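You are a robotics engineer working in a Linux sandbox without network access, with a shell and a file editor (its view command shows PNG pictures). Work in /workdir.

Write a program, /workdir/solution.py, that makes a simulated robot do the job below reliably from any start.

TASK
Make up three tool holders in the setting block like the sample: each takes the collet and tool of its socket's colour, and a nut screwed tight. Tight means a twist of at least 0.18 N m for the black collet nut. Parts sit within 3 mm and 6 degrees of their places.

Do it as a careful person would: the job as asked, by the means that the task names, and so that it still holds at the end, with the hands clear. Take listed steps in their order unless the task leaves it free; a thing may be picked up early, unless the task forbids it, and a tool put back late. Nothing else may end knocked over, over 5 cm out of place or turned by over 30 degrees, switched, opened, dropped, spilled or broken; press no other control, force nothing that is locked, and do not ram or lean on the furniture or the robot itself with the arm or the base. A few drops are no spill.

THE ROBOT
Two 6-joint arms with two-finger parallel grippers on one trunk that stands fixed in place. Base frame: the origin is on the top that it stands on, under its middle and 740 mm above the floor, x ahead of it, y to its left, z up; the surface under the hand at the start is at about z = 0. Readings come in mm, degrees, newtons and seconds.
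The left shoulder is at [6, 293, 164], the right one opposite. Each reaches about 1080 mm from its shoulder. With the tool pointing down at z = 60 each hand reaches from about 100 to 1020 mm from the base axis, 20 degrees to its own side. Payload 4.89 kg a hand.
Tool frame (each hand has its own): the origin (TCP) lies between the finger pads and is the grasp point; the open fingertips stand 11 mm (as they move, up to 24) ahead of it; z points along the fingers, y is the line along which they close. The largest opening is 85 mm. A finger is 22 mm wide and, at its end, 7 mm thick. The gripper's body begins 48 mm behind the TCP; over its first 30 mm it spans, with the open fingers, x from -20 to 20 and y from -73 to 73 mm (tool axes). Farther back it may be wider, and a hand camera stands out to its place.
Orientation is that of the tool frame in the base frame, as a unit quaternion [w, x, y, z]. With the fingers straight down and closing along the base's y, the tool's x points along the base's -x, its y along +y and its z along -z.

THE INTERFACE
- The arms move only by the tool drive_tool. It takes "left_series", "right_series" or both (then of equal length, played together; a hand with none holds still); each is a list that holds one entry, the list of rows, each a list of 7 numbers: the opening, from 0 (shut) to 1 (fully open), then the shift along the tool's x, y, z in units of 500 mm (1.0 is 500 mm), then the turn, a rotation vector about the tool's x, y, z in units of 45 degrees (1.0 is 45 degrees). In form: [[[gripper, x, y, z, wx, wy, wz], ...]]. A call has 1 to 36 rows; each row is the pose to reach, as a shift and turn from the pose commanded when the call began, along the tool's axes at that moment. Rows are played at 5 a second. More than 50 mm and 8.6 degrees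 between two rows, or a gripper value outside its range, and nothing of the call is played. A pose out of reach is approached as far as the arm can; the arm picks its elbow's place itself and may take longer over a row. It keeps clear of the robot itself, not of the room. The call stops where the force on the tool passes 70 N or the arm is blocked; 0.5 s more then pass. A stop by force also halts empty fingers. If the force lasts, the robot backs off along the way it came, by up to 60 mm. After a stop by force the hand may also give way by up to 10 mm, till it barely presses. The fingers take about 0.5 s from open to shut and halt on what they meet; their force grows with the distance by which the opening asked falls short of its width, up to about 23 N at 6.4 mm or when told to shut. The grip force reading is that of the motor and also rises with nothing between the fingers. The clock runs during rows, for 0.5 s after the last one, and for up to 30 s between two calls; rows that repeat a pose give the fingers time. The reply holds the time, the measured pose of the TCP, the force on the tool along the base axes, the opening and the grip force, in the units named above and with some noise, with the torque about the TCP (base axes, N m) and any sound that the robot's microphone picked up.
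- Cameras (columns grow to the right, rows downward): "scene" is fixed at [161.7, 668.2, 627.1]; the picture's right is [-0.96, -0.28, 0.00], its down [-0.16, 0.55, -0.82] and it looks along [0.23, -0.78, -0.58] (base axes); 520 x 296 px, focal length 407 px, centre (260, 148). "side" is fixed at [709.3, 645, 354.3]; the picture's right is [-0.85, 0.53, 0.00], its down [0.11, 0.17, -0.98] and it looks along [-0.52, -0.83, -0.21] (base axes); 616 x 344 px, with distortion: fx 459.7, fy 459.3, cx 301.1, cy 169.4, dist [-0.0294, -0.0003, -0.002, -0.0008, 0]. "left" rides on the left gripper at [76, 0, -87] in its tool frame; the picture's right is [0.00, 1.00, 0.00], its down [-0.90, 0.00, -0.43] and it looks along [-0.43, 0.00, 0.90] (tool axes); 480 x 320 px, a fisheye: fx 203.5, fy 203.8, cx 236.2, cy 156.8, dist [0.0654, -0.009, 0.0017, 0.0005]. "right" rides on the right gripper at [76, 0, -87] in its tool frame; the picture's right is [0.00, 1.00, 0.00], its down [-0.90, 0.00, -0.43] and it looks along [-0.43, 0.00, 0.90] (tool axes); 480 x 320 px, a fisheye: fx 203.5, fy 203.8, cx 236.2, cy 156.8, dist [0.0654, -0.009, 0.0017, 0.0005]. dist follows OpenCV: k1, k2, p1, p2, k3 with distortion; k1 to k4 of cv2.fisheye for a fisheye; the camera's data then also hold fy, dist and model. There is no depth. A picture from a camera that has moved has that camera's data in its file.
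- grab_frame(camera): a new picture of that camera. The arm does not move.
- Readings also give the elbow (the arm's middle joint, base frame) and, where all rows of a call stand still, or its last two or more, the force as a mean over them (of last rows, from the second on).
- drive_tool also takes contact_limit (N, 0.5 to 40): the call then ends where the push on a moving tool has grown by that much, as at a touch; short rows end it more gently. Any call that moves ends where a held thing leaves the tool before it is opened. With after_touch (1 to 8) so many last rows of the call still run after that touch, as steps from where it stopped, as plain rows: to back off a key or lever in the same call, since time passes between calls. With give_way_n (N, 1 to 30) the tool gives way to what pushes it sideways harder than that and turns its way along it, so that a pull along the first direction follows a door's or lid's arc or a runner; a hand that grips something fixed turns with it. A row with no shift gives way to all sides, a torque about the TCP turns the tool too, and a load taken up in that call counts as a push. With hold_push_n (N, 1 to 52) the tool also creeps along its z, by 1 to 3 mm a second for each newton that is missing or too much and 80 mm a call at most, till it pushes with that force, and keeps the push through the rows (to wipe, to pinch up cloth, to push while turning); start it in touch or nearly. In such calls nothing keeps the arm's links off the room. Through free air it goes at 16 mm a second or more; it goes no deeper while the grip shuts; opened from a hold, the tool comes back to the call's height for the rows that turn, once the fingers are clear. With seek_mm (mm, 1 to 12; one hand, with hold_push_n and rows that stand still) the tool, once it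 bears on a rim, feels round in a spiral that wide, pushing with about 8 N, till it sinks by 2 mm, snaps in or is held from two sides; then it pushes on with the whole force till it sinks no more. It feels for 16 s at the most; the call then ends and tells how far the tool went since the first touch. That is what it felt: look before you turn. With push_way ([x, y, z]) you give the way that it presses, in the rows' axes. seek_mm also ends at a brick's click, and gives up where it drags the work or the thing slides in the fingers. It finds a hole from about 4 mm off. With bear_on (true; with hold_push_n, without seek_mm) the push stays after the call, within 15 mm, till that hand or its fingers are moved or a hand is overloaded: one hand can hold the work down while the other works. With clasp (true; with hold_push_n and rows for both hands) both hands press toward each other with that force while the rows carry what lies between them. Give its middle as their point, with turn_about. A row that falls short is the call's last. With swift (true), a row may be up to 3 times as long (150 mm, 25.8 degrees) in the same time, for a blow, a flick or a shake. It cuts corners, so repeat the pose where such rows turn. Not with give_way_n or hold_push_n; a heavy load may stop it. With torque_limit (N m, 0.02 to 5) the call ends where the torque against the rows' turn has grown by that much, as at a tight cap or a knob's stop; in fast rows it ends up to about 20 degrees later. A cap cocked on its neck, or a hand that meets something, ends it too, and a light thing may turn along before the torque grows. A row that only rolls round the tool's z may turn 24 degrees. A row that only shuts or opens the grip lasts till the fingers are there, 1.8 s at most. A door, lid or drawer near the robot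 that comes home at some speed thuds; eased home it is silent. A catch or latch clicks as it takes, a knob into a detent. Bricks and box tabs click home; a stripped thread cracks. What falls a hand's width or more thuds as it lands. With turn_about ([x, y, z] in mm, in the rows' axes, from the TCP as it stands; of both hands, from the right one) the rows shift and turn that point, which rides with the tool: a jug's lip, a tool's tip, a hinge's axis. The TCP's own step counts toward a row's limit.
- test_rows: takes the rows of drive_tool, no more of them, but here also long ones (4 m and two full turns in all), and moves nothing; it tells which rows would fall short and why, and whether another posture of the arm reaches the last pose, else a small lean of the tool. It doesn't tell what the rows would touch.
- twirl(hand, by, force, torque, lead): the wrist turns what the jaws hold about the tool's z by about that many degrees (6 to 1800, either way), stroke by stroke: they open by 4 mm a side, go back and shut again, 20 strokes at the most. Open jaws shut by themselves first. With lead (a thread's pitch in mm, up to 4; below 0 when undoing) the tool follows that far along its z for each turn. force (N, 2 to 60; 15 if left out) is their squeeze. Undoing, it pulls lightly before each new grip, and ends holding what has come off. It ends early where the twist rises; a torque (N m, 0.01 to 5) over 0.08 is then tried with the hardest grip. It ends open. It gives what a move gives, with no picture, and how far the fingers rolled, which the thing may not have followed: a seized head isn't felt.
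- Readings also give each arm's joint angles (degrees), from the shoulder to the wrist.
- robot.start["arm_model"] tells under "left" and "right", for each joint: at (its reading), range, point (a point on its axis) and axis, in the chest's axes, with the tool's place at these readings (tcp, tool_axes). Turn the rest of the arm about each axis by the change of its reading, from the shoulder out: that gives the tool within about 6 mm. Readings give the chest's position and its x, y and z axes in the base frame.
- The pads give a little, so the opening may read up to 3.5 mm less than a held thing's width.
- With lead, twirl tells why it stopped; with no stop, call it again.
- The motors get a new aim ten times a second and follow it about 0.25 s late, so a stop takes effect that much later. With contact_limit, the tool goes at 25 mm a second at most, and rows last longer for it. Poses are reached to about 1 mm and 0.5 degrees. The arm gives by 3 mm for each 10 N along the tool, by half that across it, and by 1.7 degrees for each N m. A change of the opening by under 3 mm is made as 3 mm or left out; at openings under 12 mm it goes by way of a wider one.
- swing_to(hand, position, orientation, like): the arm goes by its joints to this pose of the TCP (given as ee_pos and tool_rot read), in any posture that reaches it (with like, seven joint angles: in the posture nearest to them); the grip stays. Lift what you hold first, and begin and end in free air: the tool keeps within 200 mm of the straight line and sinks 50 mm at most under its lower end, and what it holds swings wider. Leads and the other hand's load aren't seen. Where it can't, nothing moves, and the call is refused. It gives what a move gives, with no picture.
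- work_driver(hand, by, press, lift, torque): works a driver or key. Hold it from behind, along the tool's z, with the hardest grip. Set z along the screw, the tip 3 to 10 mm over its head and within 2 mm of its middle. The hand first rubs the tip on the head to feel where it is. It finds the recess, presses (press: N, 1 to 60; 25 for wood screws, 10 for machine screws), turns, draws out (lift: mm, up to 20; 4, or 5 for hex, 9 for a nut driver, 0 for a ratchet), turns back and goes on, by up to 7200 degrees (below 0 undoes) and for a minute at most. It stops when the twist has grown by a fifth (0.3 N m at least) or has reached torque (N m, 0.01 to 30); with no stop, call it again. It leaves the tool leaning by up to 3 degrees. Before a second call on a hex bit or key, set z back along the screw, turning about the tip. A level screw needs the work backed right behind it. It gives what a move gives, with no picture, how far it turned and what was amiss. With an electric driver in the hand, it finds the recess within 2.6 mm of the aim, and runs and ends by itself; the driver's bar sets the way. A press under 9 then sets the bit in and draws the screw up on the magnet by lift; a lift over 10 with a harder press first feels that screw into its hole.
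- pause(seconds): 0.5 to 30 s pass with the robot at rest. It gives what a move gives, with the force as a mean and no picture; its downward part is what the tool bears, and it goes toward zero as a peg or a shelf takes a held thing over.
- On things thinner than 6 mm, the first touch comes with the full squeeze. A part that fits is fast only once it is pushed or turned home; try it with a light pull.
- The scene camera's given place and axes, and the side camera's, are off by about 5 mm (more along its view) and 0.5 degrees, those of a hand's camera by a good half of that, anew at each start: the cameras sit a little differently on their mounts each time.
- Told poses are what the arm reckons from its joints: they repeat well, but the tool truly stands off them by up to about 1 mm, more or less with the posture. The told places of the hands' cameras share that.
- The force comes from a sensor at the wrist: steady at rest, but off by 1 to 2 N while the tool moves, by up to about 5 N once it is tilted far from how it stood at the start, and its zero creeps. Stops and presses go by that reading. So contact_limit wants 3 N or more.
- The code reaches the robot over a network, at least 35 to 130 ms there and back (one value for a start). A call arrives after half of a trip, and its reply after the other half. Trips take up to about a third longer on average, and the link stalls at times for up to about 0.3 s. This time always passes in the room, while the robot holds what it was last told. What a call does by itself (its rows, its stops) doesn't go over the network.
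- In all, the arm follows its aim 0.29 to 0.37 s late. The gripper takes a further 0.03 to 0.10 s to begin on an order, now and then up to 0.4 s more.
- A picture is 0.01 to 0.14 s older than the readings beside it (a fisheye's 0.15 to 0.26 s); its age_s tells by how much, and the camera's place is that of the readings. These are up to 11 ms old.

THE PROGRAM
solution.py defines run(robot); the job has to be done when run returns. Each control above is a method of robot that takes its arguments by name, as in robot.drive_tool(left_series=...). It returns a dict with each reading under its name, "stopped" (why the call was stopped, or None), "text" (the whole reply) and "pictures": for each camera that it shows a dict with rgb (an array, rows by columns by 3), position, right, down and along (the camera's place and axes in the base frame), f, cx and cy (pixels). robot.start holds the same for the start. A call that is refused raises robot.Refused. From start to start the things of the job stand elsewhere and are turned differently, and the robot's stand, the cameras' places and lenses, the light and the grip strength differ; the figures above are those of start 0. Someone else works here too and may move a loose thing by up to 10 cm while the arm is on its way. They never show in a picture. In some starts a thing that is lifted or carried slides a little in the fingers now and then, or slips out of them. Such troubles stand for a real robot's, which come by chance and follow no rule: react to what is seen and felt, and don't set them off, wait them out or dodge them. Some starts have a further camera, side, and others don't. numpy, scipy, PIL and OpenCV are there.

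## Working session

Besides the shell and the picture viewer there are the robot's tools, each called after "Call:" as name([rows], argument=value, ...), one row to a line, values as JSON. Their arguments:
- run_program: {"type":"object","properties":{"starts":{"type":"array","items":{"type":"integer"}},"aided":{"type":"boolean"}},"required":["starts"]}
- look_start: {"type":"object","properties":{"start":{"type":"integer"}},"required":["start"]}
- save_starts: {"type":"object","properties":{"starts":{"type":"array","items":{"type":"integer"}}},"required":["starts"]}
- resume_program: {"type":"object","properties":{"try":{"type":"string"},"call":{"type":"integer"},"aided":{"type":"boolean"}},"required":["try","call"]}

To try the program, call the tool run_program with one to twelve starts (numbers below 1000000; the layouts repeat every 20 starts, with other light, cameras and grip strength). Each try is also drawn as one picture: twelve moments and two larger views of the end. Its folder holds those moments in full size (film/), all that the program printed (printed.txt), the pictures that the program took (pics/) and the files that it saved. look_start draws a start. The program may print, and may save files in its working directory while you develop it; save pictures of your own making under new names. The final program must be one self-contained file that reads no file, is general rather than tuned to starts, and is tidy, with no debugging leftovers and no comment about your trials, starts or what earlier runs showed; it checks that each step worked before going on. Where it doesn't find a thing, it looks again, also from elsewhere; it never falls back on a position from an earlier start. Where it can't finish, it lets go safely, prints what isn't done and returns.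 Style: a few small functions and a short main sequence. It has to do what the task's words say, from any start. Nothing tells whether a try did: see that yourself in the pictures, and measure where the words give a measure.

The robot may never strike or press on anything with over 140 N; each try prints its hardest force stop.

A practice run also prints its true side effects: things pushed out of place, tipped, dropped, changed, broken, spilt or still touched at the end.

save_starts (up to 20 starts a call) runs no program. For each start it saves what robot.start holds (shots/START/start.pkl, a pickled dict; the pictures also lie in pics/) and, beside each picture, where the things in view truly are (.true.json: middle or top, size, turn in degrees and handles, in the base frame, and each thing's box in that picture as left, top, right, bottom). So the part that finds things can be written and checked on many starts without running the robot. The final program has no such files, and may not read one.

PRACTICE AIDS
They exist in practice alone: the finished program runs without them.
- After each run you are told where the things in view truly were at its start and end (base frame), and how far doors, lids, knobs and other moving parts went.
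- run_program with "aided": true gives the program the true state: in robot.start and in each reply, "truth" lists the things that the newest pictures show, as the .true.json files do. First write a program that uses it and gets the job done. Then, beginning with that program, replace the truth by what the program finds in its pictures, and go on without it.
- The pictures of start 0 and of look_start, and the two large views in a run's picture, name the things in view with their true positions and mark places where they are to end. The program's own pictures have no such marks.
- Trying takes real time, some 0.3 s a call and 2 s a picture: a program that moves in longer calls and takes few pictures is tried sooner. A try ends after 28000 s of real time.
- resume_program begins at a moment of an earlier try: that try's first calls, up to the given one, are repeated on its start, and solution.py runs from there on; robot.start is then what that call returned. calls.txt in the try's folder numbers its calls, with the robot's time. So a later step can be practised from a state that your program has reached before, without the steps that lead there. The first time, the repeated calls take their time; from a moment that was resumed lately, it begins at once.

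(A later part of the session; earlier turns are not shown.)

```bash
cd /workdir; cat src/b_arm.py
```

```text
# ---------------------------------------------------------------- driving an arm

class Arm:
    def __init__(self, robot, hand):
        self.robot, self.hand, self.reply = robot, hand, robot.start
        self.opening, self.held = 85, None
        self.aim = self.measured()

    def read(self, name):
        return self.reply[f'{self.hand}_{name}']

    def measured(self):
        return np.array(self.read('ee_pos'), float), Rotation.from_quat(np.roll(self.read('tool_rot'), -1)).as_matrix()

    @property
    def pose(self):
        origin, axes = self.aim
        return np.r_[origin, heading(axes[:, 1]) - 90, np.degrees(np.arctan2(axes[2, 0], -axes[2, 2]))]

    def series(self, poses):
        origin, axes = self.aim
        rows = [[self.opening / 85, *(axes.T @ (p - origin) / 500), *Rotation.from_matrix(axes.T @ r).as_rotvec(degrees=True) / 45]
                for p, r in map(frame, poses)]
        return {f'{self.hand}_series': [np.array(rows).tolist()]}

    def reaches(self, poses):
        return 'fall short' not in self.robot.test_rows(**self.series(poses))['text']

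    def drive(self, poses, **options):
        """Plays the poses as rows; says whether they all ran."""
        self.reply = self.robot.drive_tool(**self.series(poses), **options)
        self.aim = frame(poses[-1])
        arrived = not self.reply['stopped'] and np.linalg.norm(self.measured()[0] - self.aim[0]) < 5
        if not arrived:
            self.aim = self.measured()
        return arrived

    def follow(self, poses, step=45, rest=0, **options):
        way = spaced([self.pose, *poses], step) + [poses[-1]] * rest
        return all(self.drive(way[i:i + 22], **options) for i in range(0, len(way), 22))

    def move(self, *poses, **options):
        if not self.follow(poses, **options):
            raise Trouble(self.reply['stopped'] or 'the arm fell short')

    def settle(self, pose):
        """Moves to the pose, and takes out what the joints fall short by."""
        self.move(pose, rest=2)
        miss = pose[:2] - self.measured()[0][:2]
        if np.hypot(*miss) > 0.35:
            self.move(pose + np.r_[0.7 * miss, 0, 0, 0], rest=2)

    def check_hold(self):
        if self.read('grip_width') < GRASPS[self.held.kind].width - 3:
            raise Trouble(f'the {self.held.kind} has slipped out')

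    def grip(self, opening):
        self.opening = opening
        self.drive([self.pose] * 2)
        return self.read('grip_width')


# ---------------------------------------------------------------- finding a clear way

@dataclass
class Room:
    """What stands in the way of the right arm: things, the walls round the bench, and the robot itself."""
    things: list = field(default_factory=list)
    fitted: list = field(default_factory=list)
    bench: np.ndarray = field(default_factory=lambda: np.array([[-np.inf] * 2, [np.inf] * 2]))
    body: np.ndarray = field(default_factory=MAST.copy)

    def all(self, *kinds):
        return [thing for thing in self.things if thing.kind in kinds]

    def loose(self):
        return [part for part in self.all(*GRASPS) if part not in self.fitted]

    def missing(self, names):
        return list((Counter(names) - Counter(thing.name for thing in self.things)).elements())

    def on_bench(self, points, margin=0):
        return np.all((self.bench[0] + margin < points[..., :2]) & (points[..., :2] < self.bench[1] - margin), axis=-1)

    def clearance(self, pose, hand, but=()):
        """The least room to spare at this pose; the hand is given as balls in the tool frame."""
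        inner, outer, joints = arm_balls('right', pose)
        hand = placed(hand, pose)
        whole = np.vstack([hand, inner[7:], outer])
        walls = min((whole[:, 1] - whole[:, 3]).min() - self.bench[0, 1], self.bench[1, 0] - (whole[:, 0] + whole[:, 3]).max())
        far = min(joints, walls - 20, ball_gap(hand, inner) - 30, ball_gap(outer[9:], inner[:15]) - 35, ball_gap(whole, self.body) - 15)
        if far < 0:
            return far
        near = np.vstack([hand, outer + [0, 0, 0, 15]])
        return min([far + 15, (hand[:, 2] - hand[:, 3]).min() + 1.5] + [thing.gap(near) for thing in self.things if thing not in but])

    def ways(self, start, goal, hand):
        """Yields clear ways, shortest first, each as three legs: up, across and down."""
        first, last = self.clearance(start, hand), self.clearance(goal, hand)
        lifts = (0, 25, 55, 100, 160)
        for up, down, bulge in sorted(itertools.product(lifts, lifts, (0, 70, 150)), key=sum):
            across = sweep('right', raised(start, up), raised(goal, down), bulge)
            poses = spaced([start, *across, goal], 20)
            if all(self.clearance(pose, hand) > min(14, first + 4 * i, last + 4 * (len(poses) - 1 - i) - 1) for i, pose in enumerate(poses)):
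                yield [across[:1]] * (up > 0) + [across] + [[goal]] * (down > 0)


def hand_with(opening, held):
    return np.vstack([hand_balls(opening), held.balls()]) if held else hand_balls(opening)


def best_first(options, clearance, ample=8):
    """Yields the clear ones of the (cost, option) pairs, cheapest first; room short of ample adds to the cost."""
    queue = [(cost, i, False, option) for i, (cost, option) in enumerate(options)]
    heapq.heapify(queue)
    while queue:
        cost, i, checked, option = heapq.heappop(queue)
        if checked:
            yield option
        elif (spare := clearance(option)) > 0:
            heapq.heappush(queue, (cost + max(0, ample - spare), i, True, option))


def travel(arm, room, goal, *onward):
    """Takes the hand to the goal if it can get there and on through the further poses; says whether it did."""
    for legs in itertools.islice(room.ways(arm.pose, goal, hand_with(arm.opening, arm.held)), 2):
        if arm.reaches([*itertools.chain(*legs), *onward]):
            for leg in legs:
                arm.move(*leg)
            return True
    return False


def travel_to_any(arm, room, options):
    for poses in itertools.islice(options, 12):
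        if travel(arm, room, *poses):
            return poses
    raise Trouble('there is no clear way')


Grasp = namedtuple('Grasp', 'width pinch lowest')
GRASPS = {'holder': Grasp(28, 65, 50.5), 'collet': Grasp(22, 28, 18.5), 'nut': Grasp(38, 17, 7),
          'tap': Grasp(8, 58, 38), 'reamer': Grasp(10, 58, 38), 'drill': Grasp(12, 58, 38)}


def grasp_pose(part, yaw, tilt, shift=0):
    """The pads cross the part's axis at its pinch height; no finger reaches below its lowest height."""
    width, pinch, lowest = GRASPS[part.kind]
    across, _, along = frame([0, 0, 0, yaw, tilt])[1].T
    depth = (pinch - lowest - 11 * abs(across @ part.axes[:, 2])) / -(along @ part.axes[:, 2])
    depth = np.clip(depth, 3.5, 20)
    return np.r_[part.at(0, 0, pinch) - (fingertip(width) - depth) * along + shift * across, yaw, tilt]


def grasp_turns(part):
    """Yaws and tilts at which the pads lie flat against the part, and the camera sees a tool from its side."""
    if not part.lying:
        tilts = (0, -15, -30, -45) if part.kind in TOOLS.values() else range(-45, 46, 15)
        return list(itertools.product(range(0, 360, 15), tilts))
    yaw = heading(part.axes[:, 2])
    return [(yaw + 90 - 90 * side, side * (part.lean - slant)) for side in (-1, 1) for slant in (30, 38, 45, 52)]


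def put_pose(held, target, yaw):
    """The hand's pose, at this yaw, that stands the held part upright on the target."""
    tilt = np.degrees(np.arctan2(held.axes[0, 2], -held.axes[2, 2]))
    return np.r_[target.foot - frame([0, 0, 0, yaw, tilt])[1] @ held.foot, yaw, tilt]


def put_yaws(held, target):
    """Yaws for putting the part down; a holder's flats have to face the socket's keys."""
    if held.kind != 'holder':
        return np.arange(0, 360, 15)
    upright = frame(put_pose(held, target, 0))[1] @ held.axes
    return heading(target.axes[:, 0]) - heading(upright[:, 0]) + np.array([0, 180])
```

```bash
cd /workdir; cat src/c_sight.py src/d_find.py
```

```text
# ---------------------------------------------------------------- pictures

# Brightness, red less green and blue less green, as logarithms relative to the bench: means, then spreads.
PAINTS = {
    'bench': (-0.08, 0.00, 0.00, 0.30, 0.03, 0.03), 'dark': (-0.80, 0.17, 0.15, 0.40, 0.05, 0.05),
    'grey': (0.10, 0.19, 0.14, 0.30, 0.04, 0.04), 'white': (0.60, 0.25, 0.08, 0.25, 0.04, 0.04),
    'steel': (0.05, 0.20, 0.11, 0.50, 0.05, 0.05), 'red': (-0.15, 0.95, 0.03, 0.35, 0.25, 0.10),
    'blue': (-0.10, -0.18, 0.52, 0.35, 0.15, 0.12), 'yellow': (0.00, 0.37, -0.80, 0.40, 0.10, 0.25),
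}
LAM, SIG, GAM = 10, 0.8, 0.5
PAINT_INDEX = {name: i for i, name in enumerate(PAINTS)}
MEANS, SPREADS = np.hsplit(np.array(list(PAINTS.values()), np.float32), 2)


def draw(canvas, pixels, value):
    cv2.fillConvexPoly(canvas, cv2.convexHull(np.round(pixels * 16).astype(np.int32)), value, shift=4)


class View:
    """A picture of the fisheye camera, with its colours taken relative to the bench's green."""

    def __init__(self, picture, robot_balls, mount):
        self.picture = picture
        self.focal, self.centre = np.array([picture['f'], picture['fy']]), np.array([picture['cx'], picture['cy']])
        self.remount(mount)
        logs = np.log(cv2.GaussianBlur(picture['rgb'], (0, 0), 0.6).astype(np.float32) + 10)
        rows, columns = np.indices(logs.shape[:2])
        self.open = (np.hypot(columns - picture['cx'], rows - picture['cy']) < 228).astype(np.uint8)
        for ball in robot_balls:
            offset = ball[:3] - self.position
            size = (ball[3] + 1) / np.linalg.norm(offset)
            if size < 0.8 and offset @ self.axes[:, 2] > 0:
                cv2.circle(self.open, tuple(self.project(ball[:3]).round().astype(int)), round(1.08 * picture['f'] * np.arcsin(size)), 0, -1)
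        green = (logs[..., 1] - logs[..., [0, 2]].mean(axis=2)) * self.open
        greenish = (green > 0.6 * np.percentile(green, 80)) & (logs[..., 1] > logs[..., [0, 2]].max(axis=2))
        logs -= np.median(logs[greenish], axis=0)
        self.colours = np.dstack([logs.mean(axis=2), logs[..., 0] - logs[..., 1], logs[..., 2] - logs[..., 1]])
        self.relief = -cv2.Laplacian(cv2.GaussianBlur(np.exp(GAM * self.colours[..., 0]) / GAM, (0, 0), SIG), -1)
        self.paints = np.argmin([(((self.colours - m) / s) ** 2).sum(axis=2) for m, s in zip(MEANS, SPREADS)], axis=0)

    def remount(self, mount):
        """Corrects the told place of the camera by a shift and a turn along its own axes."""
        told = np.array([self.picture[name] for name in ('right', 'down', 'along')], float).T
        self.position = self.picture['position'] + told @ mount[:3]
        self.axes = told @ Rotation.from_rotvec(mount[3:], degrees=True).as_matrix()

    def lens(self, angle):
        return 1 + np.polyval([*self.picture['dist'][::-1], 0], angle ** 2)

    def project(self, points):
        local = (points - self.position) @ self.axes
        off_axis = np.hypot(local[..., :1], local[..., 1:2]) + 1e-9
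        angle = np.arctan2(off_axis, local[..., 2:])
        return local[..., :2] * angle * self.lens(angle) / off_axis * self.focal + self.centre

    def point(self, pixels, height):
        """Where the rays through these pixels come down to this height."""
        flat = (pixels - self.centre) / self.focal
        angle = bent = np.hypot(flat[..., :1], flat[..., 1:]) + 1e-9
        for _ in range(8):
            angle = bent / self.lens(angle)
        return self.hit(np.concatenate([flat / bent * np.sin(angle), np.cos(angle)], axis=-1) @ self.axes.T, height)

    def hit(self, rays, height):
        return self.position + rays * (height - self.position[2]) / np.minimum(rays[..., 2:], -1e-3)

    def shows(self, point):
        column, row = self.project(point).round().astype(int)
        return 3 < row < self.open.shape[0] - 3 and 0 < column < self.open.shape[1] and self.open[row, column]

    def blobs(self, paint, known):
        """The middles of the patches of this paint that the known things do not account for."""
        covered = np.zeros_like(self.open)
        for thing in known:
            for piece in SHAPES[thing.kind]:
                if self.axes[:, 2] @ (thing.at(*piece.centre) - self.position) > 0 and (paint not in COLOURS or thing.paint(piece) == paint):
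                    draw(covered, self.project(thing.foot + piece.corners @ thing.axes.T), 1)
        mask = (self.paints == PAINT_INDEX[paint]) & (self.open > cv2.dilate(covered, np.ones((3, 3))))
        _, _, stats, middles = cv2.connectedComponentsWithStats(cv2.medianBlur(mask.astype(np.uint8), 3 if paint in COLOURS else 5))
        return middles[1:][np.argsort(-stats[1:, cv2.CC_STAT_AREA])]


class Patch:
    """The part of a view round a thing, as a pinhole picture that scores any pose of that thing."""

    def __init__(self, view, room, thing, reach):
        self.position = view.position
        distance = np.linalg.norm(thing.middle - view.position)
        along = (thing.middle - view.position) / distance
        right = np.cross(view.axes[:, 1], along)
        right /= np.linalg.norm(right)
        self.axes = np.c_[right, np.cross(along, right), along]
        half = (thing.radius + reach) / distance
        self.focal = min(3 * view.focal[0], 100 / half)
        self.centre = int(half * self.focal)
        grid = (np.indices((2 * self.centre + 1,) * 2)[::-1].transpose(1, 2, 0) - self.centre) / self.focal
        rays = along + grid @ self.axes[:, :2].T
        pixels = view.project(view.position + rays).astype(np.float32)
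        self.colours, self.relief = (cv2.remap(image, pixels, None, cv2.INTER_CUBIC) for image in (view.colours, view.relief))
        self.weight = cv2.remap(view.open, pixels, None, cv2.INTER_NEAREST) * np.float32(view.focal[0] / self.focal) ** 2
        self.behind = np.where(room.on_bench(view.hit(rays, 0)), PAINT_INDEX['bench'], PAINT_INDEX['grey']).astype(np.uint8)
        for other in sorted((other for other in room.things if other is not thing), key=lambda other: other.foot[2]):
            for piece, outline in self.outlines(other, SHAPES[other.kind]):
                if other.paint(piece):
                    draw(self.behind, outline, PAINT_INDEX[other.paint(piece)])
                if other.hides(piece, thing.mark, view.position):
                    draw(self.weight, outline, 0)
        self.gains = {}

    def outlines(self, thing, pieces):
        """Yields the pieces from back to front, each with its corners in the picture."""
        height = (self.position - thing.foot) @ thing.axes[:, 2]
        turned, shifted = thing.axes.T @ self.axes, (thing.foot - self.position) @ self.axes
        for piece in sorted(pieces, key=lambda piece: -abs(piece.centre[2] - height)):
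            local = piece.corners @ turned + shifted
            if local[:, 2].min() > 5:
                yield piece, local[:, :2] / local[:, 2:] * self.focal + self.centre

    def gain(self, paint):
        """For each pixel, how much more it looks like this paint than like what is known to be behind."""
        if paint not in self.gains:
            mean, behind = MEANS[PAINT_INDEX[paint]], MEANS[self.behind]
            spread = SPREADS[PAINT_INDEX[paint]] ** 2 + SPREADS[self.behind] ** 2
            front, back = (np.sqrt(((self.colours - m) ** 2 / spread).sum(axis=2) + 0.1) for m in (mean, behind))
            brighter = np.clip((mean[0] - behind[..., 0]) / 0.7, -1, 1)
            self.gains[paint] = self.weight * ((back - front) / (back + front) + LAM * brighter * self.relief)
        return self.gains[paint]

    def score(self, thing, pieces):
        """The gain of painting the thing into the picture, and the area over which it would be seen."""
        labels = np.zeros_like(self.behind)
        for piece, outline in self.outlines(thing, pieces):
            draw(labels, outline, PAINT_INDEX.get(thing.paint(piece), 0))
        gain = sum(self.gain(paint)[labels == PAINT_INDEX[paint]].sum() for paint in set(map(thing.paint, pieces)) if paint)
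        return np.array([gain, self.weight[labels > 0].sum()])


# ---------------------------------------------------------------- fitting shapes to pictures

Fit = namedtuple('Fit', 'thing gain area match')


def freedoms(thing, across, height, lean=0):
    """Rows of (shift, turn) by which a thing at rest may differ from a guess."""
    rows = [[across, 0, 0, 0, 0, 0], [0, across, 0, 0, 0, 0], [0, 0, height, 0, 0, 0]]
    if thing.lying:
        rows += [[0, 0, 0, 0, 0, 25], [0, 0, 0, *np.cross(UP, thing.axes[:, 2]) * lean]]
    else:
        rows += [[0, 0, 0, lean, 0, 0], [0, 0, 0, 0, lean, 0]]
    if thing.kind not in ROUND:
        rows.append([0, 0, 0, *40 * thing.axes[:, 2]])
    return np.array([row for row in rows if np.any(row)])


class Scorer:
    """Rates poses of a thing, near the one given, by how well they explain the views."""

    def __init__(self, views, room, thing, reach=20):
        self.patches = [Patch(view, room, thing, reach) for view in views]
        self.pieces = [piece for piece in SHAPES[thing.kind] if thing.kind not in TOOLS.values()
                       or all(other.gap(np.array([[*thing.at(*piece.centre), 0]])) > 0 for other in room.things if other is not thing)]

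    def rate(self, thing):
        gain, area = sum((patch.score(thing, self.pieces) for patch in self.patches), np.zeros(2))
        return Fit(thing, gain, area, gain / (area + 10))

    def fit(self, thing, rows, rounds=2):
        def loss(amounts):
            return doubt * amounts @ amounts - self.rate(thing.shifted(amounts @ rows)).gain

        amounts, doubt = np.zeros(len(rows)), 1 + 0.005 * self.rate(thing).area
        for size in (0.5, 0.12)[:rounds]:
            simplex = amounts + np.vstack([np.zeros(len(rows)), size * np.eye(len(rows))])
            amounts = minimize(loss, amounts, method='Nelder-Mead', options=dict(initial_simplex=simplex, xatol=size / 12, fatol=np.inf)).x
        return self.rate(thing.shifted(amounts @ rows))


# ---------------------------------------------------------------- finding things

LYING = {'holder': 68, 'collet': 83, 'nut': 90, 'tap': 90, 'reamer': 90, 'drill': 90}
FIXTURES = [('socket', colour) for colour in COLOURS] + [(kind, None) for kind in ('stand', 'rack', 'sample', 'can')]
PARTS = [name for colour in COLOURS for name in (('holder', None), ('collet', colour), (TOOLS[colour], colour), ('nut', None))]
FAIR_MATCH = 0.15


def rests(kind, colour):
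    """The ways in which a thing can rest on level ground: a list of standing ones and a list of lying ones."""
    standing = [turn('z', yaw) for yaw in range(0, 1 if kind in ROUND else 360, 15)]
    lying = [turn('z', yaw) @ turn('y', LYING[kind]) for yaw in range(0, 360, 15) if kind in LYING]
    corners = np.vstack([piece.corners for piece in SHAPES[kind]])
    return [[Thing(kind, -(corners @ axes[2]).min() * UP, axes, colour) for axes in group] for group in (standing, lying) if group]


def nearest_views(views, point, count=4):
    return sorted((view for view in views if view.shows(point)), key=lambda view: np.linalg.norm(view.position - point))[:count]


def guesses(views, room, kind, colour, ground):
    """Yields the thing in its likeliest turn at each unexplained patch of its paint."""
    for group in rests(kind, colour):
        tried = []
        for view in views:
            for pixel in view.blobs(group[0].paint(SHAPES[kind][0]), room.things)[:10]:
                point = view.point(pixel, ground + group[0].mark[2])
                if room.on_bench(point, 50) and view.shows(point) and all(np.linalg.norm(point - p) > 4 for p in tried):
                    tried.append(point)
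                    things = [replace(rest, foot=rest.foot + point - rest.mark) for rest in group]
                    scorer = Scorer(nearest_views(views, point), room, things[0], 30)
                    yield max(map(scorer.rate, things), key=lambda fit: fit.gain)


def sightings(views, room, kind, colour, ground):
    """The most promising guesses, each fitted to the views."""
    fits = []
    for guess in sorted(guesses(views, room, kind, colour, ground), key=lambda fit: -fit.gain)[:25]:
        thing = guess.thing
        if guess.match > -0.1 and not any(fit.thing.lying == thing.lying and fit.match > FAIR_MATCH and np.linalg.norm(fit.thing.mark - thing.mark) < 15 for fit in fits):
            fits.append(Scorer(nearest_views(views, thing.mark), room, thing).fit(thing, freedoms(thing, 8, 3), rounds=1))
    return [fit for fit in fits if fit.match > FAIR_MATCH]


def discover(views, room, names, ground=0):
    """Adds to the room those of the named things that it lacks and the views show, best seen first."""
    fits = [fit for name in dict.fromkeys(room.missing(names)) for fit in sightings(views, room, *name, ground)]
    for thing, gain, *_ in sorted(fits, key=lambda fit: -fit.gain * (0.8 if fit.thing.lying else 1)):
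        if thing.name in room.missing(names) and Scorer(nearest_views(views, thing.mark), room, thing).rate(thing).gain > 0.5 * gain:
            room.things.append(thing)


def take_stock(views, room):
    """Forgets the loose parts that the views do not bear out, and finds the missing ones, also on top of things."""
    for part in room.loose():
        if Scorer(nearest_views(views, part.mark), room, part).rate(part).match < -0.2:
            room.things.remove(part)
    for ground in (0, 20, 41):
        discover(views, room, PARTS, ground)


def refit(views, room, part):
    """Corrects the part's pose from close views; gives the match and by how much its ends have shifted."""
    scorer = Scorer(views, room, part, 15)
    turns = [part] if part.kind in ROUND else [part.shifted(np.r_[0, 0, 0, spin * part.axes[:, 2]]) for spin in range(-80, 91, 10)]
    guess = max(map(scorer.rate, turns), key=lambda fit: fit.gain).thing
    if not part.lying and part.foot[2] < 6.5:
        guess = replace(guess, foot=np.r_[guess.foot[:2], 4 * any(stand.gap(part.balls()) < -3 for stand in room.all('stand'))])
    found = scorer.fit(guess, freedoms(guess, 6, 3 * (guess.lying or guess.foot[2] > 4), 6 * guess.lying))
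    shift = max(np.linalg.norm(found.thing.at(0, 0, z) - part.at(0, 0, z)) for z in (0, part.length))
    if found.match > FAIR_MATCH:
        part.foot, part.axes = found.thing.foot, found.thing.axes
    return found.match, shift


def bench_bounds(views):
    """The least and greatest x and y of the green top."""
    points = []
    for view in views:
        green = cv2.erode((view.paints == PAINT_INDEX['bench']) * view.open, np.ones((3, 3)))
        _, labels, stats, _ = cv2.connectedComponentsWithStats(green)
        rows, columns = np.nonzero(labels == 1 + np.argmax(stats[1:, cv2.CC_STAT_AREA]))
        points.append(view.point(np.c_[columns, rows], 0)[:, :2])
    return np.percentile(np.vstack(points), [0.02, 99.98], axis=0)


def calibrate(views, sockets):
    """Gives how the camera sits on the hand, and the block as a list of things, from its keys in all views."""
    ends = max(itertools.combinations(sockets, 2), key=lambda pair: np.linalg.norm(pair[0].foot - pair[1].foot))
    along, middle = ends[1].foot - ends[0].foot, (ends[0].foot + ends[1].foot) / 2
    sockets = sorted(sockets, key=lambda socket: socket.foot @ along)

    def apply(x):
        for view in views:
            view.remount(x[:6])
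        for i, socket in enumerate(sockets):
            socket.axes = turn('z', heading(along) + x[8])
            socket.foot = np.r_[middle[:2] + x[6:8], 0] + (i - 1) * SOCKET_PITCH * socket.axes[:, 0]

    def misses(x):
        apply(x)
        return np.r_[np.ravel([view.project(socket.at(*key)) - pixel for view, socket, key, pixel in keys]) / 0.2, x[:3] / 3, x[3:6] / 0.3]

    x, keys = np.zeros(9), []
    apply(x)
    for view, socket in itertools.product(views, sockets):
        blobs = view.blobs(socket.colour, [])[:10]
        for key in (piece.centre for piece in SHAPES['socket'][:2]):
            if all(view.shows(socket.at(*key + [side, 0, 0])) for side in (-16, 0, 16)):
                keys += [(view, socket, key, pixel) for pixel in blobs if np.linalg.norm(pixel - view.project(socket.at(*key))) < 7]
    for loss in ('soft_l1', 'cauchy'):
        x = least_squares(misses, x, loss=loss).x
    apply(x)
    return x[:6], sockets + [Thing('tab', sockets[1].at(side, 0, 0), sockets[1].axes) for side in (-117, 117)]
```

```bash
cd /workdir; cat src/e_job.py src/z_dev.py
```

```text
# ---------------------------------------------------------------- looking

SURVEY = [(400, -100, 320, 0, 0), (500, -400, 320, 0, 0), (340, -400, 300, 0, 20), (230, -200, 300, 30, 20),
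          (230, 160, 320, 0, 0), (480, 190, 300, 0, 0)]
WIDER_SURVEY = [(300, -560, 260, -30, 15), (620, -480, 260, 0, 0), (640, -150, 260, 0, 0), (600, 150, 260, 20, 0),
                (420, 380, 260, 40, 0), (220, 330, 260, 40, 20), (200, 40, 260, 30, 30), (260, -220, 240, 60, 30)]
CAMERA = np.array([76.0, 0, -87])


class Eye:
    """The camera on the right hand."""

    def __init__(self, arm, room):
        self.arm, self.room, self.mount = arm, room, np.zeros(6)

    def look(self):
        arm = self.arm
        arm.reply = arm.robot.pause(seconds=0.5)
        links = np.vstack([*arm_balls('right', arm.pose)[:2], self.room.body]) + [0, 0, 0, 12]
        hand = placed(hand_balls(arm.read('grip_width')), arm.pose)
        return View(arm.robot.grab_frame(camera='right')['pictures']['right'], np.vstack([hand, links]), self.mount)

    def look_from(self, places):
        """A view from each place that the hand can get to; a place is a list of poses to choose from."""
        self.arm.opening = 85
        return [self.look() for poses in places if any(travel(self.arm, self.room, np.array(pose, float)) for pose in poses)]

    def survey(self, poses):
        return self.look_from([pose] for pose in poses)

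    def look_round(self, point, distance):
        """Slanting views of the point from three sides."""
        def poses(yaw):
            for swerve, farther in itertools.product((0, -30, 30), (0, 60)):
                axes = frame([0, 0, 0, yaw + swerve, 0])[1]
                pose = np.r_[point - axes @ (CAMERA + (distance + farther) * np.array([-0.47, 0, 0.88])), yaw + swerve, 0]
                if self.room.clearance(pose, hand_balls(85)) > 12:
                    yield pose

        outward = heading(point - SHOULDERS['right']) - 20
        return self.look_from(poses(outward + side) for side in (110, 0, -110))


def find_fixtures(eye, room):
    """Finds the bench, the block and what else stands about, and the camera's mount; gives the views taken."""
    views = []
    for poses in (SURVEY, WIDER_SURVEY):
        views += eye.survey(poses)
        room.bench = bench_bounds(views)
        discover(views, room, FIXTURES)
        if len(room.all('socket')) == 3:
            break
    else:
        raise Trouble('the setting block is not to be seen')
    for kind, distance in (('stand', 220), ('socket', 260)):
        if room.all(kind):
            views += eye.look_round(np.mean([thing.foot for thing in room.all(kind)], axis=0) + 45 * UP, distance)
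    eye.mount, room.things = calibrate(views, room.all('socket'))
    discover(views, room, FIXTURES)
    return views


def find_parts(eye, room, views):
    """Takes stock from the views, and looks farther for as long as parts are missing."""
    take_stock(views, room)
    for poses in (SURVEY, WIDER_SURVEY):
        if room.missing(PARTS):
            views = views + eye.survey(poses)
            take_stock(views, room)


# ---------------------------------------------------------------- handling parts

# Height of a fitted part's foot, and how far above that it is let go of and carried in.
Seat = namedtuple('Seat', 'height release approach')
SEATS = {'holder': Seat(8, 1, 64), 'collet': Seat(60, 6, 44), 'nut': Seat(78, 0, 86),
         'tap': Seat(60, 1, 66), 'reamer': Seat(60, 1, 66), 'drill': Seat(60, 1, 66)}
HOVER, NEAR, LIFT = 115, 55, 60
TURN_NUDGES = [(0, 0, spin) for spin in (0, 4, -4, 8, -8, 12, -12, 17, -17)]
SHIFT_NUDGES = [(0, 0, 0), (1.6, 0, 0), (-1.6, 0, 0), (0, 1.8, 0), (0, -1.8, 0), (3.2, 0, 0), (-3.2, 0, 0), (5, 0, 0), (-5, 0, 0)]
TWIST = 0.32


def turn_cost(arm, pose):
    return abs(wrapped(pose[3] - wrist_polar('right', pose)[2]) - wrapped(arm.pose[3] - wrist_polar('right', arm.pose)[2])) / 200


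def put_options(arm, room, held, target):
    """Yields the clear ways to put the held part in its place, each as the poses of approach and release."""
    seat, hand = SEATS[held.kind], hand_balls(GRASPS[held.kind].width + 12)
    poses = [put_pose(held, target, yaw) for yaw in put_yaws(held, target)]
    return best_first([(turn_cost(arm, pose), (raised(pose, seat.approach), raised(pose, seat.release))) for pose in poses],
                      lambda poses: min(room.clearance(pose, hand) for pose in poses))


def can_deliver(arm, room, part, pose, target):
    held, others = part.seen_from(*frame(pose)), replace(room, things=[thing for thing in room.things if thing is not part])
    return any(next(others.ways(raised(pose, LIFT), above, hand_with(GRASPS[part.kind].width, held)), None)
               for above, _ in itertools.islice(put_options(arm, others, held, target), 2))


def hover_over(arm, room, part, target, variety):
    """Takes the open hand over the part for the best clear grasp; gives that grasp as a function of the part."""
    def clearance(option):
        pose, hand = option[0](part), hand_balls(option[1])
        spare = room.clearance(pose, hand, [part])
        return spare if spare < 0 else min(spare, *(room.clearance(p, hand, [part]) for p in (backed(pose, HOVER), raised(pose, LIFT))))

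    options, chance = [], np.random.default_rng(variety)
    for (i, (yaw, tilt)), shift, play in itertools.product(enumerate(grasp_turns(part)), (0, -5, 5), (18, 8)):
        grasp = partial(lambda i, shift, part: grasp_pose(part, *grasp_turns(part)[i], shift), i, shift)
        cost = 0.1 * abs(tilt - 45 * part.lying) + 0.4 * abs(shift) + 0.2 * (18 - play) + turn_cost(arm, grasp_pose(part, yaw, tilt))
        options.append((cost + variety * chance.random(), (grasp, GRASPS[part.kind].width + play)))
    for grasp, arm.opening in itertools.islice(best_first(options, clearance), 40):
        pose = grasp(part)
        if can_deliver(arm, room, part, pose, target) and travel(arm, room, backed(pose, HOVER), pose, raised(pose, LIFT)):
            return grasp
    raise Trouble(f'there is no clear grasp of the {part.kind}')


def confirm(views, room, part):
    match, shift = refit(views, room, part)
    if match < FAIR_MATCH:
        room.things.remove(part)
        raise Trouble(f'the {part.kind} is not where it was')
    return shift


def pick(eye, part, target, variety):
    arm, room = eye.arm, eye.room
    for _ in range(3):
        grasp = hover_over(arm, room, part, target, variety)
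        view = eye.look()
        if confirm([view], room, part) < 4:
            break
    arm.move(backed(grasp(part), NEAR))
    confirm([view, eye.look()], room, part)
    room.things.remove(part)
    arm.move(grasp(part), step=5, contact_limit=8)
    if abs(arm.grip(0) - GRASPS[part.kind].width) > 3:
        raise Trouble(f'the fingers missed the {part.kind}')
    arm.held = part.seen_from(*arm.measured())
    arm.held.foot[1] = 0
    arm.move(raised(arm.pose, LIFT), step=20)


def slide_in_fingers(eye):
    """How far the held part has slid down, as the camera sees it."""
    part = eye.arm.held.carried(*eye.arm.measured())
    scorer = Scorer([eye.look()], eye.room, part, 30)
    eye.arm.check_hold()
    return max(range(30), key=lambda drop: scorer.rate(replace(part, foot=part.foot - drop * UP)).gain)


def insert(arm, target, slide):
    """Lowers the held part into its place; where it catches, tries again a little to the side or turned."""
    seat, yaw = SEATS[target.kind], min(put_yaws(arm.held, target), key=lambda yaw: abs(wrapped(yaw - arm.pose[3])))
    for *shift, spin in TURN_NUDGES if target.kind == 'holder' else SHIFT_NUDGES:
        pose = put_pose(arm.held, target, yaw + spin) + np.r_[turn('z', yaw)[:2, :2] @ shift, seat.release, 0, 0]
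        arm.settle(raised(pose, arm.pose[2] - pose[2]))
        if arm.follow([raised(arm.pose, pose[2] - arm.pose[2])], step=3, contact_limit=5):
            return
        arm.check_hold()
        if arm.pose[2] - pose[2] + seat.release < slide + 3:
            return
        arm.move(raised(arm.pose, 5))
    if target.kind != 'holder':
        raise Trouble(f'the {target.kind} does not go in')


def let_go(arm, rise):
    arm.held = None
    arm.grip(min(85, arm.read('grip_width') + 12))
    arm.move(raised(arm.pose, rise))


def is_seated(views, room, target, tolerance):
    found = Scorer(views, room, target).fit(target, freedoms(target, 0, 6))
    return found.match > 0.05 and abs(found.thing.foot[2] - target.foot[2]) < tolerance


def put(eye, target):
    arm, room = eye.arm, eye.room
    travel_to_any(arm, room, put_options(arm, room, arm.held, target))
    insert(arm, target, slide_in_fingers(eye))
    let_go(arm, 70)
    tolerance = 3.5 if target.kind == 'holder' else 7
    if not is_seated([eye.look()], room, target, tolerance) and not is_seated(eye.look_round(target.mark, 220), room, target, tolerance):
        raise Trouble(f'the {target.kind} is not seated')
    room.things.append(target)
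    room.fitted.append(target)


def set_down(arm, room):
    """Stands the held part on a free spot of the bench."""
    hand, spots = hand_with(85, arm.held), np.mgrid[150:600:50, -500:300:50, 2:3].reshape(3, -1).T
    poses = [put_pose(arm.held, Thing(arm.held.kind, spot), yaw) for spot in spots for yaw in range(0, 360, 90)]
    options = [(np.linalg.norm(pose[:2] - arm.pose[:2]) / 20, (raised(pose, LIFT), pose)) for pose in poses]
    _, pose = travel_to_any(arm, room, best_first(options, lambda poses: room.clearance(raised(poses[1], 25), hand), 25))
    arm.follow([raised(pose, -4)], step=4, contact_limit=5)
    let_go(arm, LIFT)


def recover(eye, last_seen):
    """Frees the hand, then finds the parts anew."""
    arm, room = eye.arm, eye.room
    if arm.held and arm.read('grip_width') > 3:
        arm.follow([raised(arm.pose, LIFT)])
        set_down(arm, room)
    elif arm.held or room.clearance(arm.pose, hand_balls(85)) < 20:
        let_go(arm, LIFT)
    find_parts(eye, room, eye.look_round(np.r_[last_seen[:2], 20], 260))


def fit_part(eye, target):
    """Fetches a part of the target's kind and colour and seats it; after a mishap it looks round and tries again."""
    arm, room = eye.arm, eye.room
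    for attempt in range(7):
        parts = [part for part in room.loose() if part.name == target.name]
        try:
            if not parts:
                raise Trouble(f'no {target.kind} is to be seen')
            pick(eye, min(parts, key=lambda part: np.linalg.norm(part.foot - target.foot) + 300 * part.lying), target, attempt)
            return put(eye, target)
        except Trouble as trouble:
            print(f'Trying again: {trouble}')
            recover(eye, arm.pose)
    raise Trouble(f'the {target.kind} could not be fitted')


def tighten(eye, nut):
    arm, room = eye.arm, eye.room
    arm.opening = 52
    pose = np.r_[nut.at(0, 0, 31), 0, 0]
    travel_to_any(arm, room, [(raised(pose, 85), pose)])
    arm.move(pose, step=5, contact_limit=8)
    arm.settle(pose)
    arm.reply = arm.robot.twirl(hand='right', by=1500, force=15, lead=1.5, torque=TWIST)
    arm.aim = arm.measured()
    arm.move(raised(arm.pose, 85))
    eye.look()


# ---------------------------------------------------------------- the job

PARKED = np.array([-105.0, 870, 350, 110, 0])


def park_left_arm(robot):
    arm = Arm(robot, 'left')
    arm.move(*sweep('left', arm.pose, PARKED))
    return np.vstack(arm_balls('left', PARKED)[:2])


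def plan(sockets):
    """The places to fill, in order; holders and collets go in first, while no tool stands in the hand's way."""
    def place(kind, socket):
        return Thing(kind, socket.at(0, 0, SEATS[kind].height), socket.axes, None if kind in ('holder', 'nut') else socket.colour)

    sockets = sorted(sockets, key=lambda socket: COLOURS.index(socket.colour))
    return ([place(kind, socket) for kind in ('holder', 'collet') for socket in sockets]
            + [place(kind, socket) for socket in sockets for kind in (TOOLS[socket.colour], 'nut')])


def run(robot):
    arm, room = Arm(robot, 'right'), Room()
    eye = Eye(arm, room)
    try:
        room.body = np.vstack([MAST, park_left_arm(robot)])
        find_parts(eye, room, find_fixtures(eye, room))
        for target in plan(room.all('socket')):
            fit_part(eye, target)
            if target.kind == 'nut':
                tighten(eye, target)
        print('All three tool holders are made up and tight.')
    except (Trouble, robot.Refused) as trouble:
        print(f'Not done: {trouble}')


# ================================================================ development only
import pickle, sys, time, traceback
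np.set_printoptions(suppress=True, linewidth=200)
SHOTS, OPT = [], dict(twirl=True, kinds=None, drop=None)
#OPT
def log(*a): print(*[x.round(1) if isinstance(x, np.ndarray) else round(float(x), 2) if isinstance(x, (float, np.floating)) else x for x in a])
def desc(t): return '%s%s %s lean %.0f hd %.0f' % (t.kind, '/' + t.colour if t.colour else '', t.foot.round(1), t.lean, heading(t.axes[:, 2 if t.lying else 0]))
def hook(owner, name):
    def deco(f):
        old = getattr(owner, name) if owner else globals()[name]
        new = lambda *a, **k: f(old, *a, **k)
        setattr(owner, name, new) if owner else globals().__setitem__(name, new)
    return deco
@hook(Eye, 'look')
def _(old, self):
    v = old(self); fr = sys._getframe(2)
    SHOTS.append(dict(v.picture, tag=fr.f_code.co_name, truth=LAST.get('truth'), pose=self.arm.measured(), width=self.arm.read('grip_width'), clock=self.arm.reply['clock'], mount=self.mount,
                      room=[(t.kind, t.foot.copy(), t.axes.copy(), t.colour) for t in self.room.things], bench=self.room.bench, fitted=len(self.room.fitted),
                      held=self.arm.held and (self.arm.held.kind, self.arm.held.foot.copy(), self.arm.held.axes.copy(), self.arm.held.colour)))
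    return v
@hook(None, 'refit')
def _(old, views, room, part):
    r = old(views, room, part); log('   refit #%d' % (len(SHOTS) - 1), desc(part), 'match', r[0], 'shift', r[1]); return r
@hook(None, 'hover_over')
def _(old, arm, room, part, *a):
    t = time.time(); g = old(arm, room, part, *a); log('PICK', desc(part), g(part), 'open', arm.opening, 't', arm.reply['clock'], 'real %.0f' % (time.time() - t)); return g
@hook(None, 'take_stock')
def _(old, views, room):
    before = list(room.things); t = time.time(); old(views, room)
    log('STOCK #%d' % (len(SHOTS) - 1), len(views), 'views, real %.0f' % (time.time() - t), 'gone', [desc(t) for t in before if t not in room.things], 'missing', room.missing(PARTS))
    for t in room.things:
        if t not in before: log('     new', desc(t), Scorer(nearest_views(views, t.mark), room, t).rate(t).match)
@hook(None, 'find_fixtures')
def _(old, eye, room):
    v = old(eye, room); log('FIX', len(v), eye.mount, room.bench.ravel(), [desc(t) for t in room.things]); return v
@hook(None, 'insert')
def _(old, arm, target, slide):
    log('   insert #%d' % (len(SHOTS) - 1), arm.pose, 'slide', slide); return old(arm, target, slide)
@hook(None, 'is_seated')
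def _(old, views, room, target, tol):
    f = Scorer(views, room, target).fit(target, freedoms(target, 0, 6)); r = old(views, room, target, tol)
    log('   seated #%d' % (len(SHOTS) - 1), r if r else 'NOT', 'dz', f.thing.foot[2] - target.foot[2], 'match', f.match); return r
@hook(Arm, 'drive')
def _(old, self, poses, **k):
    ok = old(self, poses, **k)
    if not ok: log('   STOP', (self.reply['stopped'] or 'short').split(': ')[-1][:28], 'at', self.pose, 'aim', poses[-1], 'F', np.array(self.read('wrist_force')), 'M', np.array(self.read('moment')) * 100, 'w', self.read('grip_width'), 't', self.reply['clock'])
    return ok
@hook(None, 'tighten')
def _(old, eye, nut):
    if OPT['twirl']: old(eye, nut)
@hook(None, 'plan')
def _(old, sockets):
    return [t for t in old(sockets) if not OPT['kinds'] or t.kind in OPT['kinds']]
LAST = {}
class Spy:
    def __init__(self, robot): self.robot = robot
    def __getattr__(self, name): return getattr(self.robot, name)
    def grab_frame(self, **k):
        r = self.robot.grab_frame(**k); LAST['truth'] = r.get('truth'); return r
    def twirl(self, **k):
        r = self.robot.twirl(**k); log('   TWIRL', r['stopped'], '||', ' | '.join(l for l in r['text'].split('\n') if not l.startswith(('left', 'chest', 'right_j', 'right_elb')))[:900], '|| keys', [k for k in r if not k.startswith(('left', 'right'))]); return r
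@hook(None, 'run')
def _(old, robot):
    t = time.time()
    out, sys.stdout = sys.stdout, open('log.txt', 'w', buffering=1)
    try: old(Spy(robot))
    except Exception: print('CRASH', traceback.format_exc())
    finally:
        pickle.dump(SHOTS, open('shots.pkl', 'wb'))
        sys.stdout = out
        print(''.join(l[:110].rstrip() + '\n' for l in open('log.txt') if l.startswith(('Trying', 'Not', 'All', 'CRASH'))), 'real %.0f' % (time.time() - t))
```

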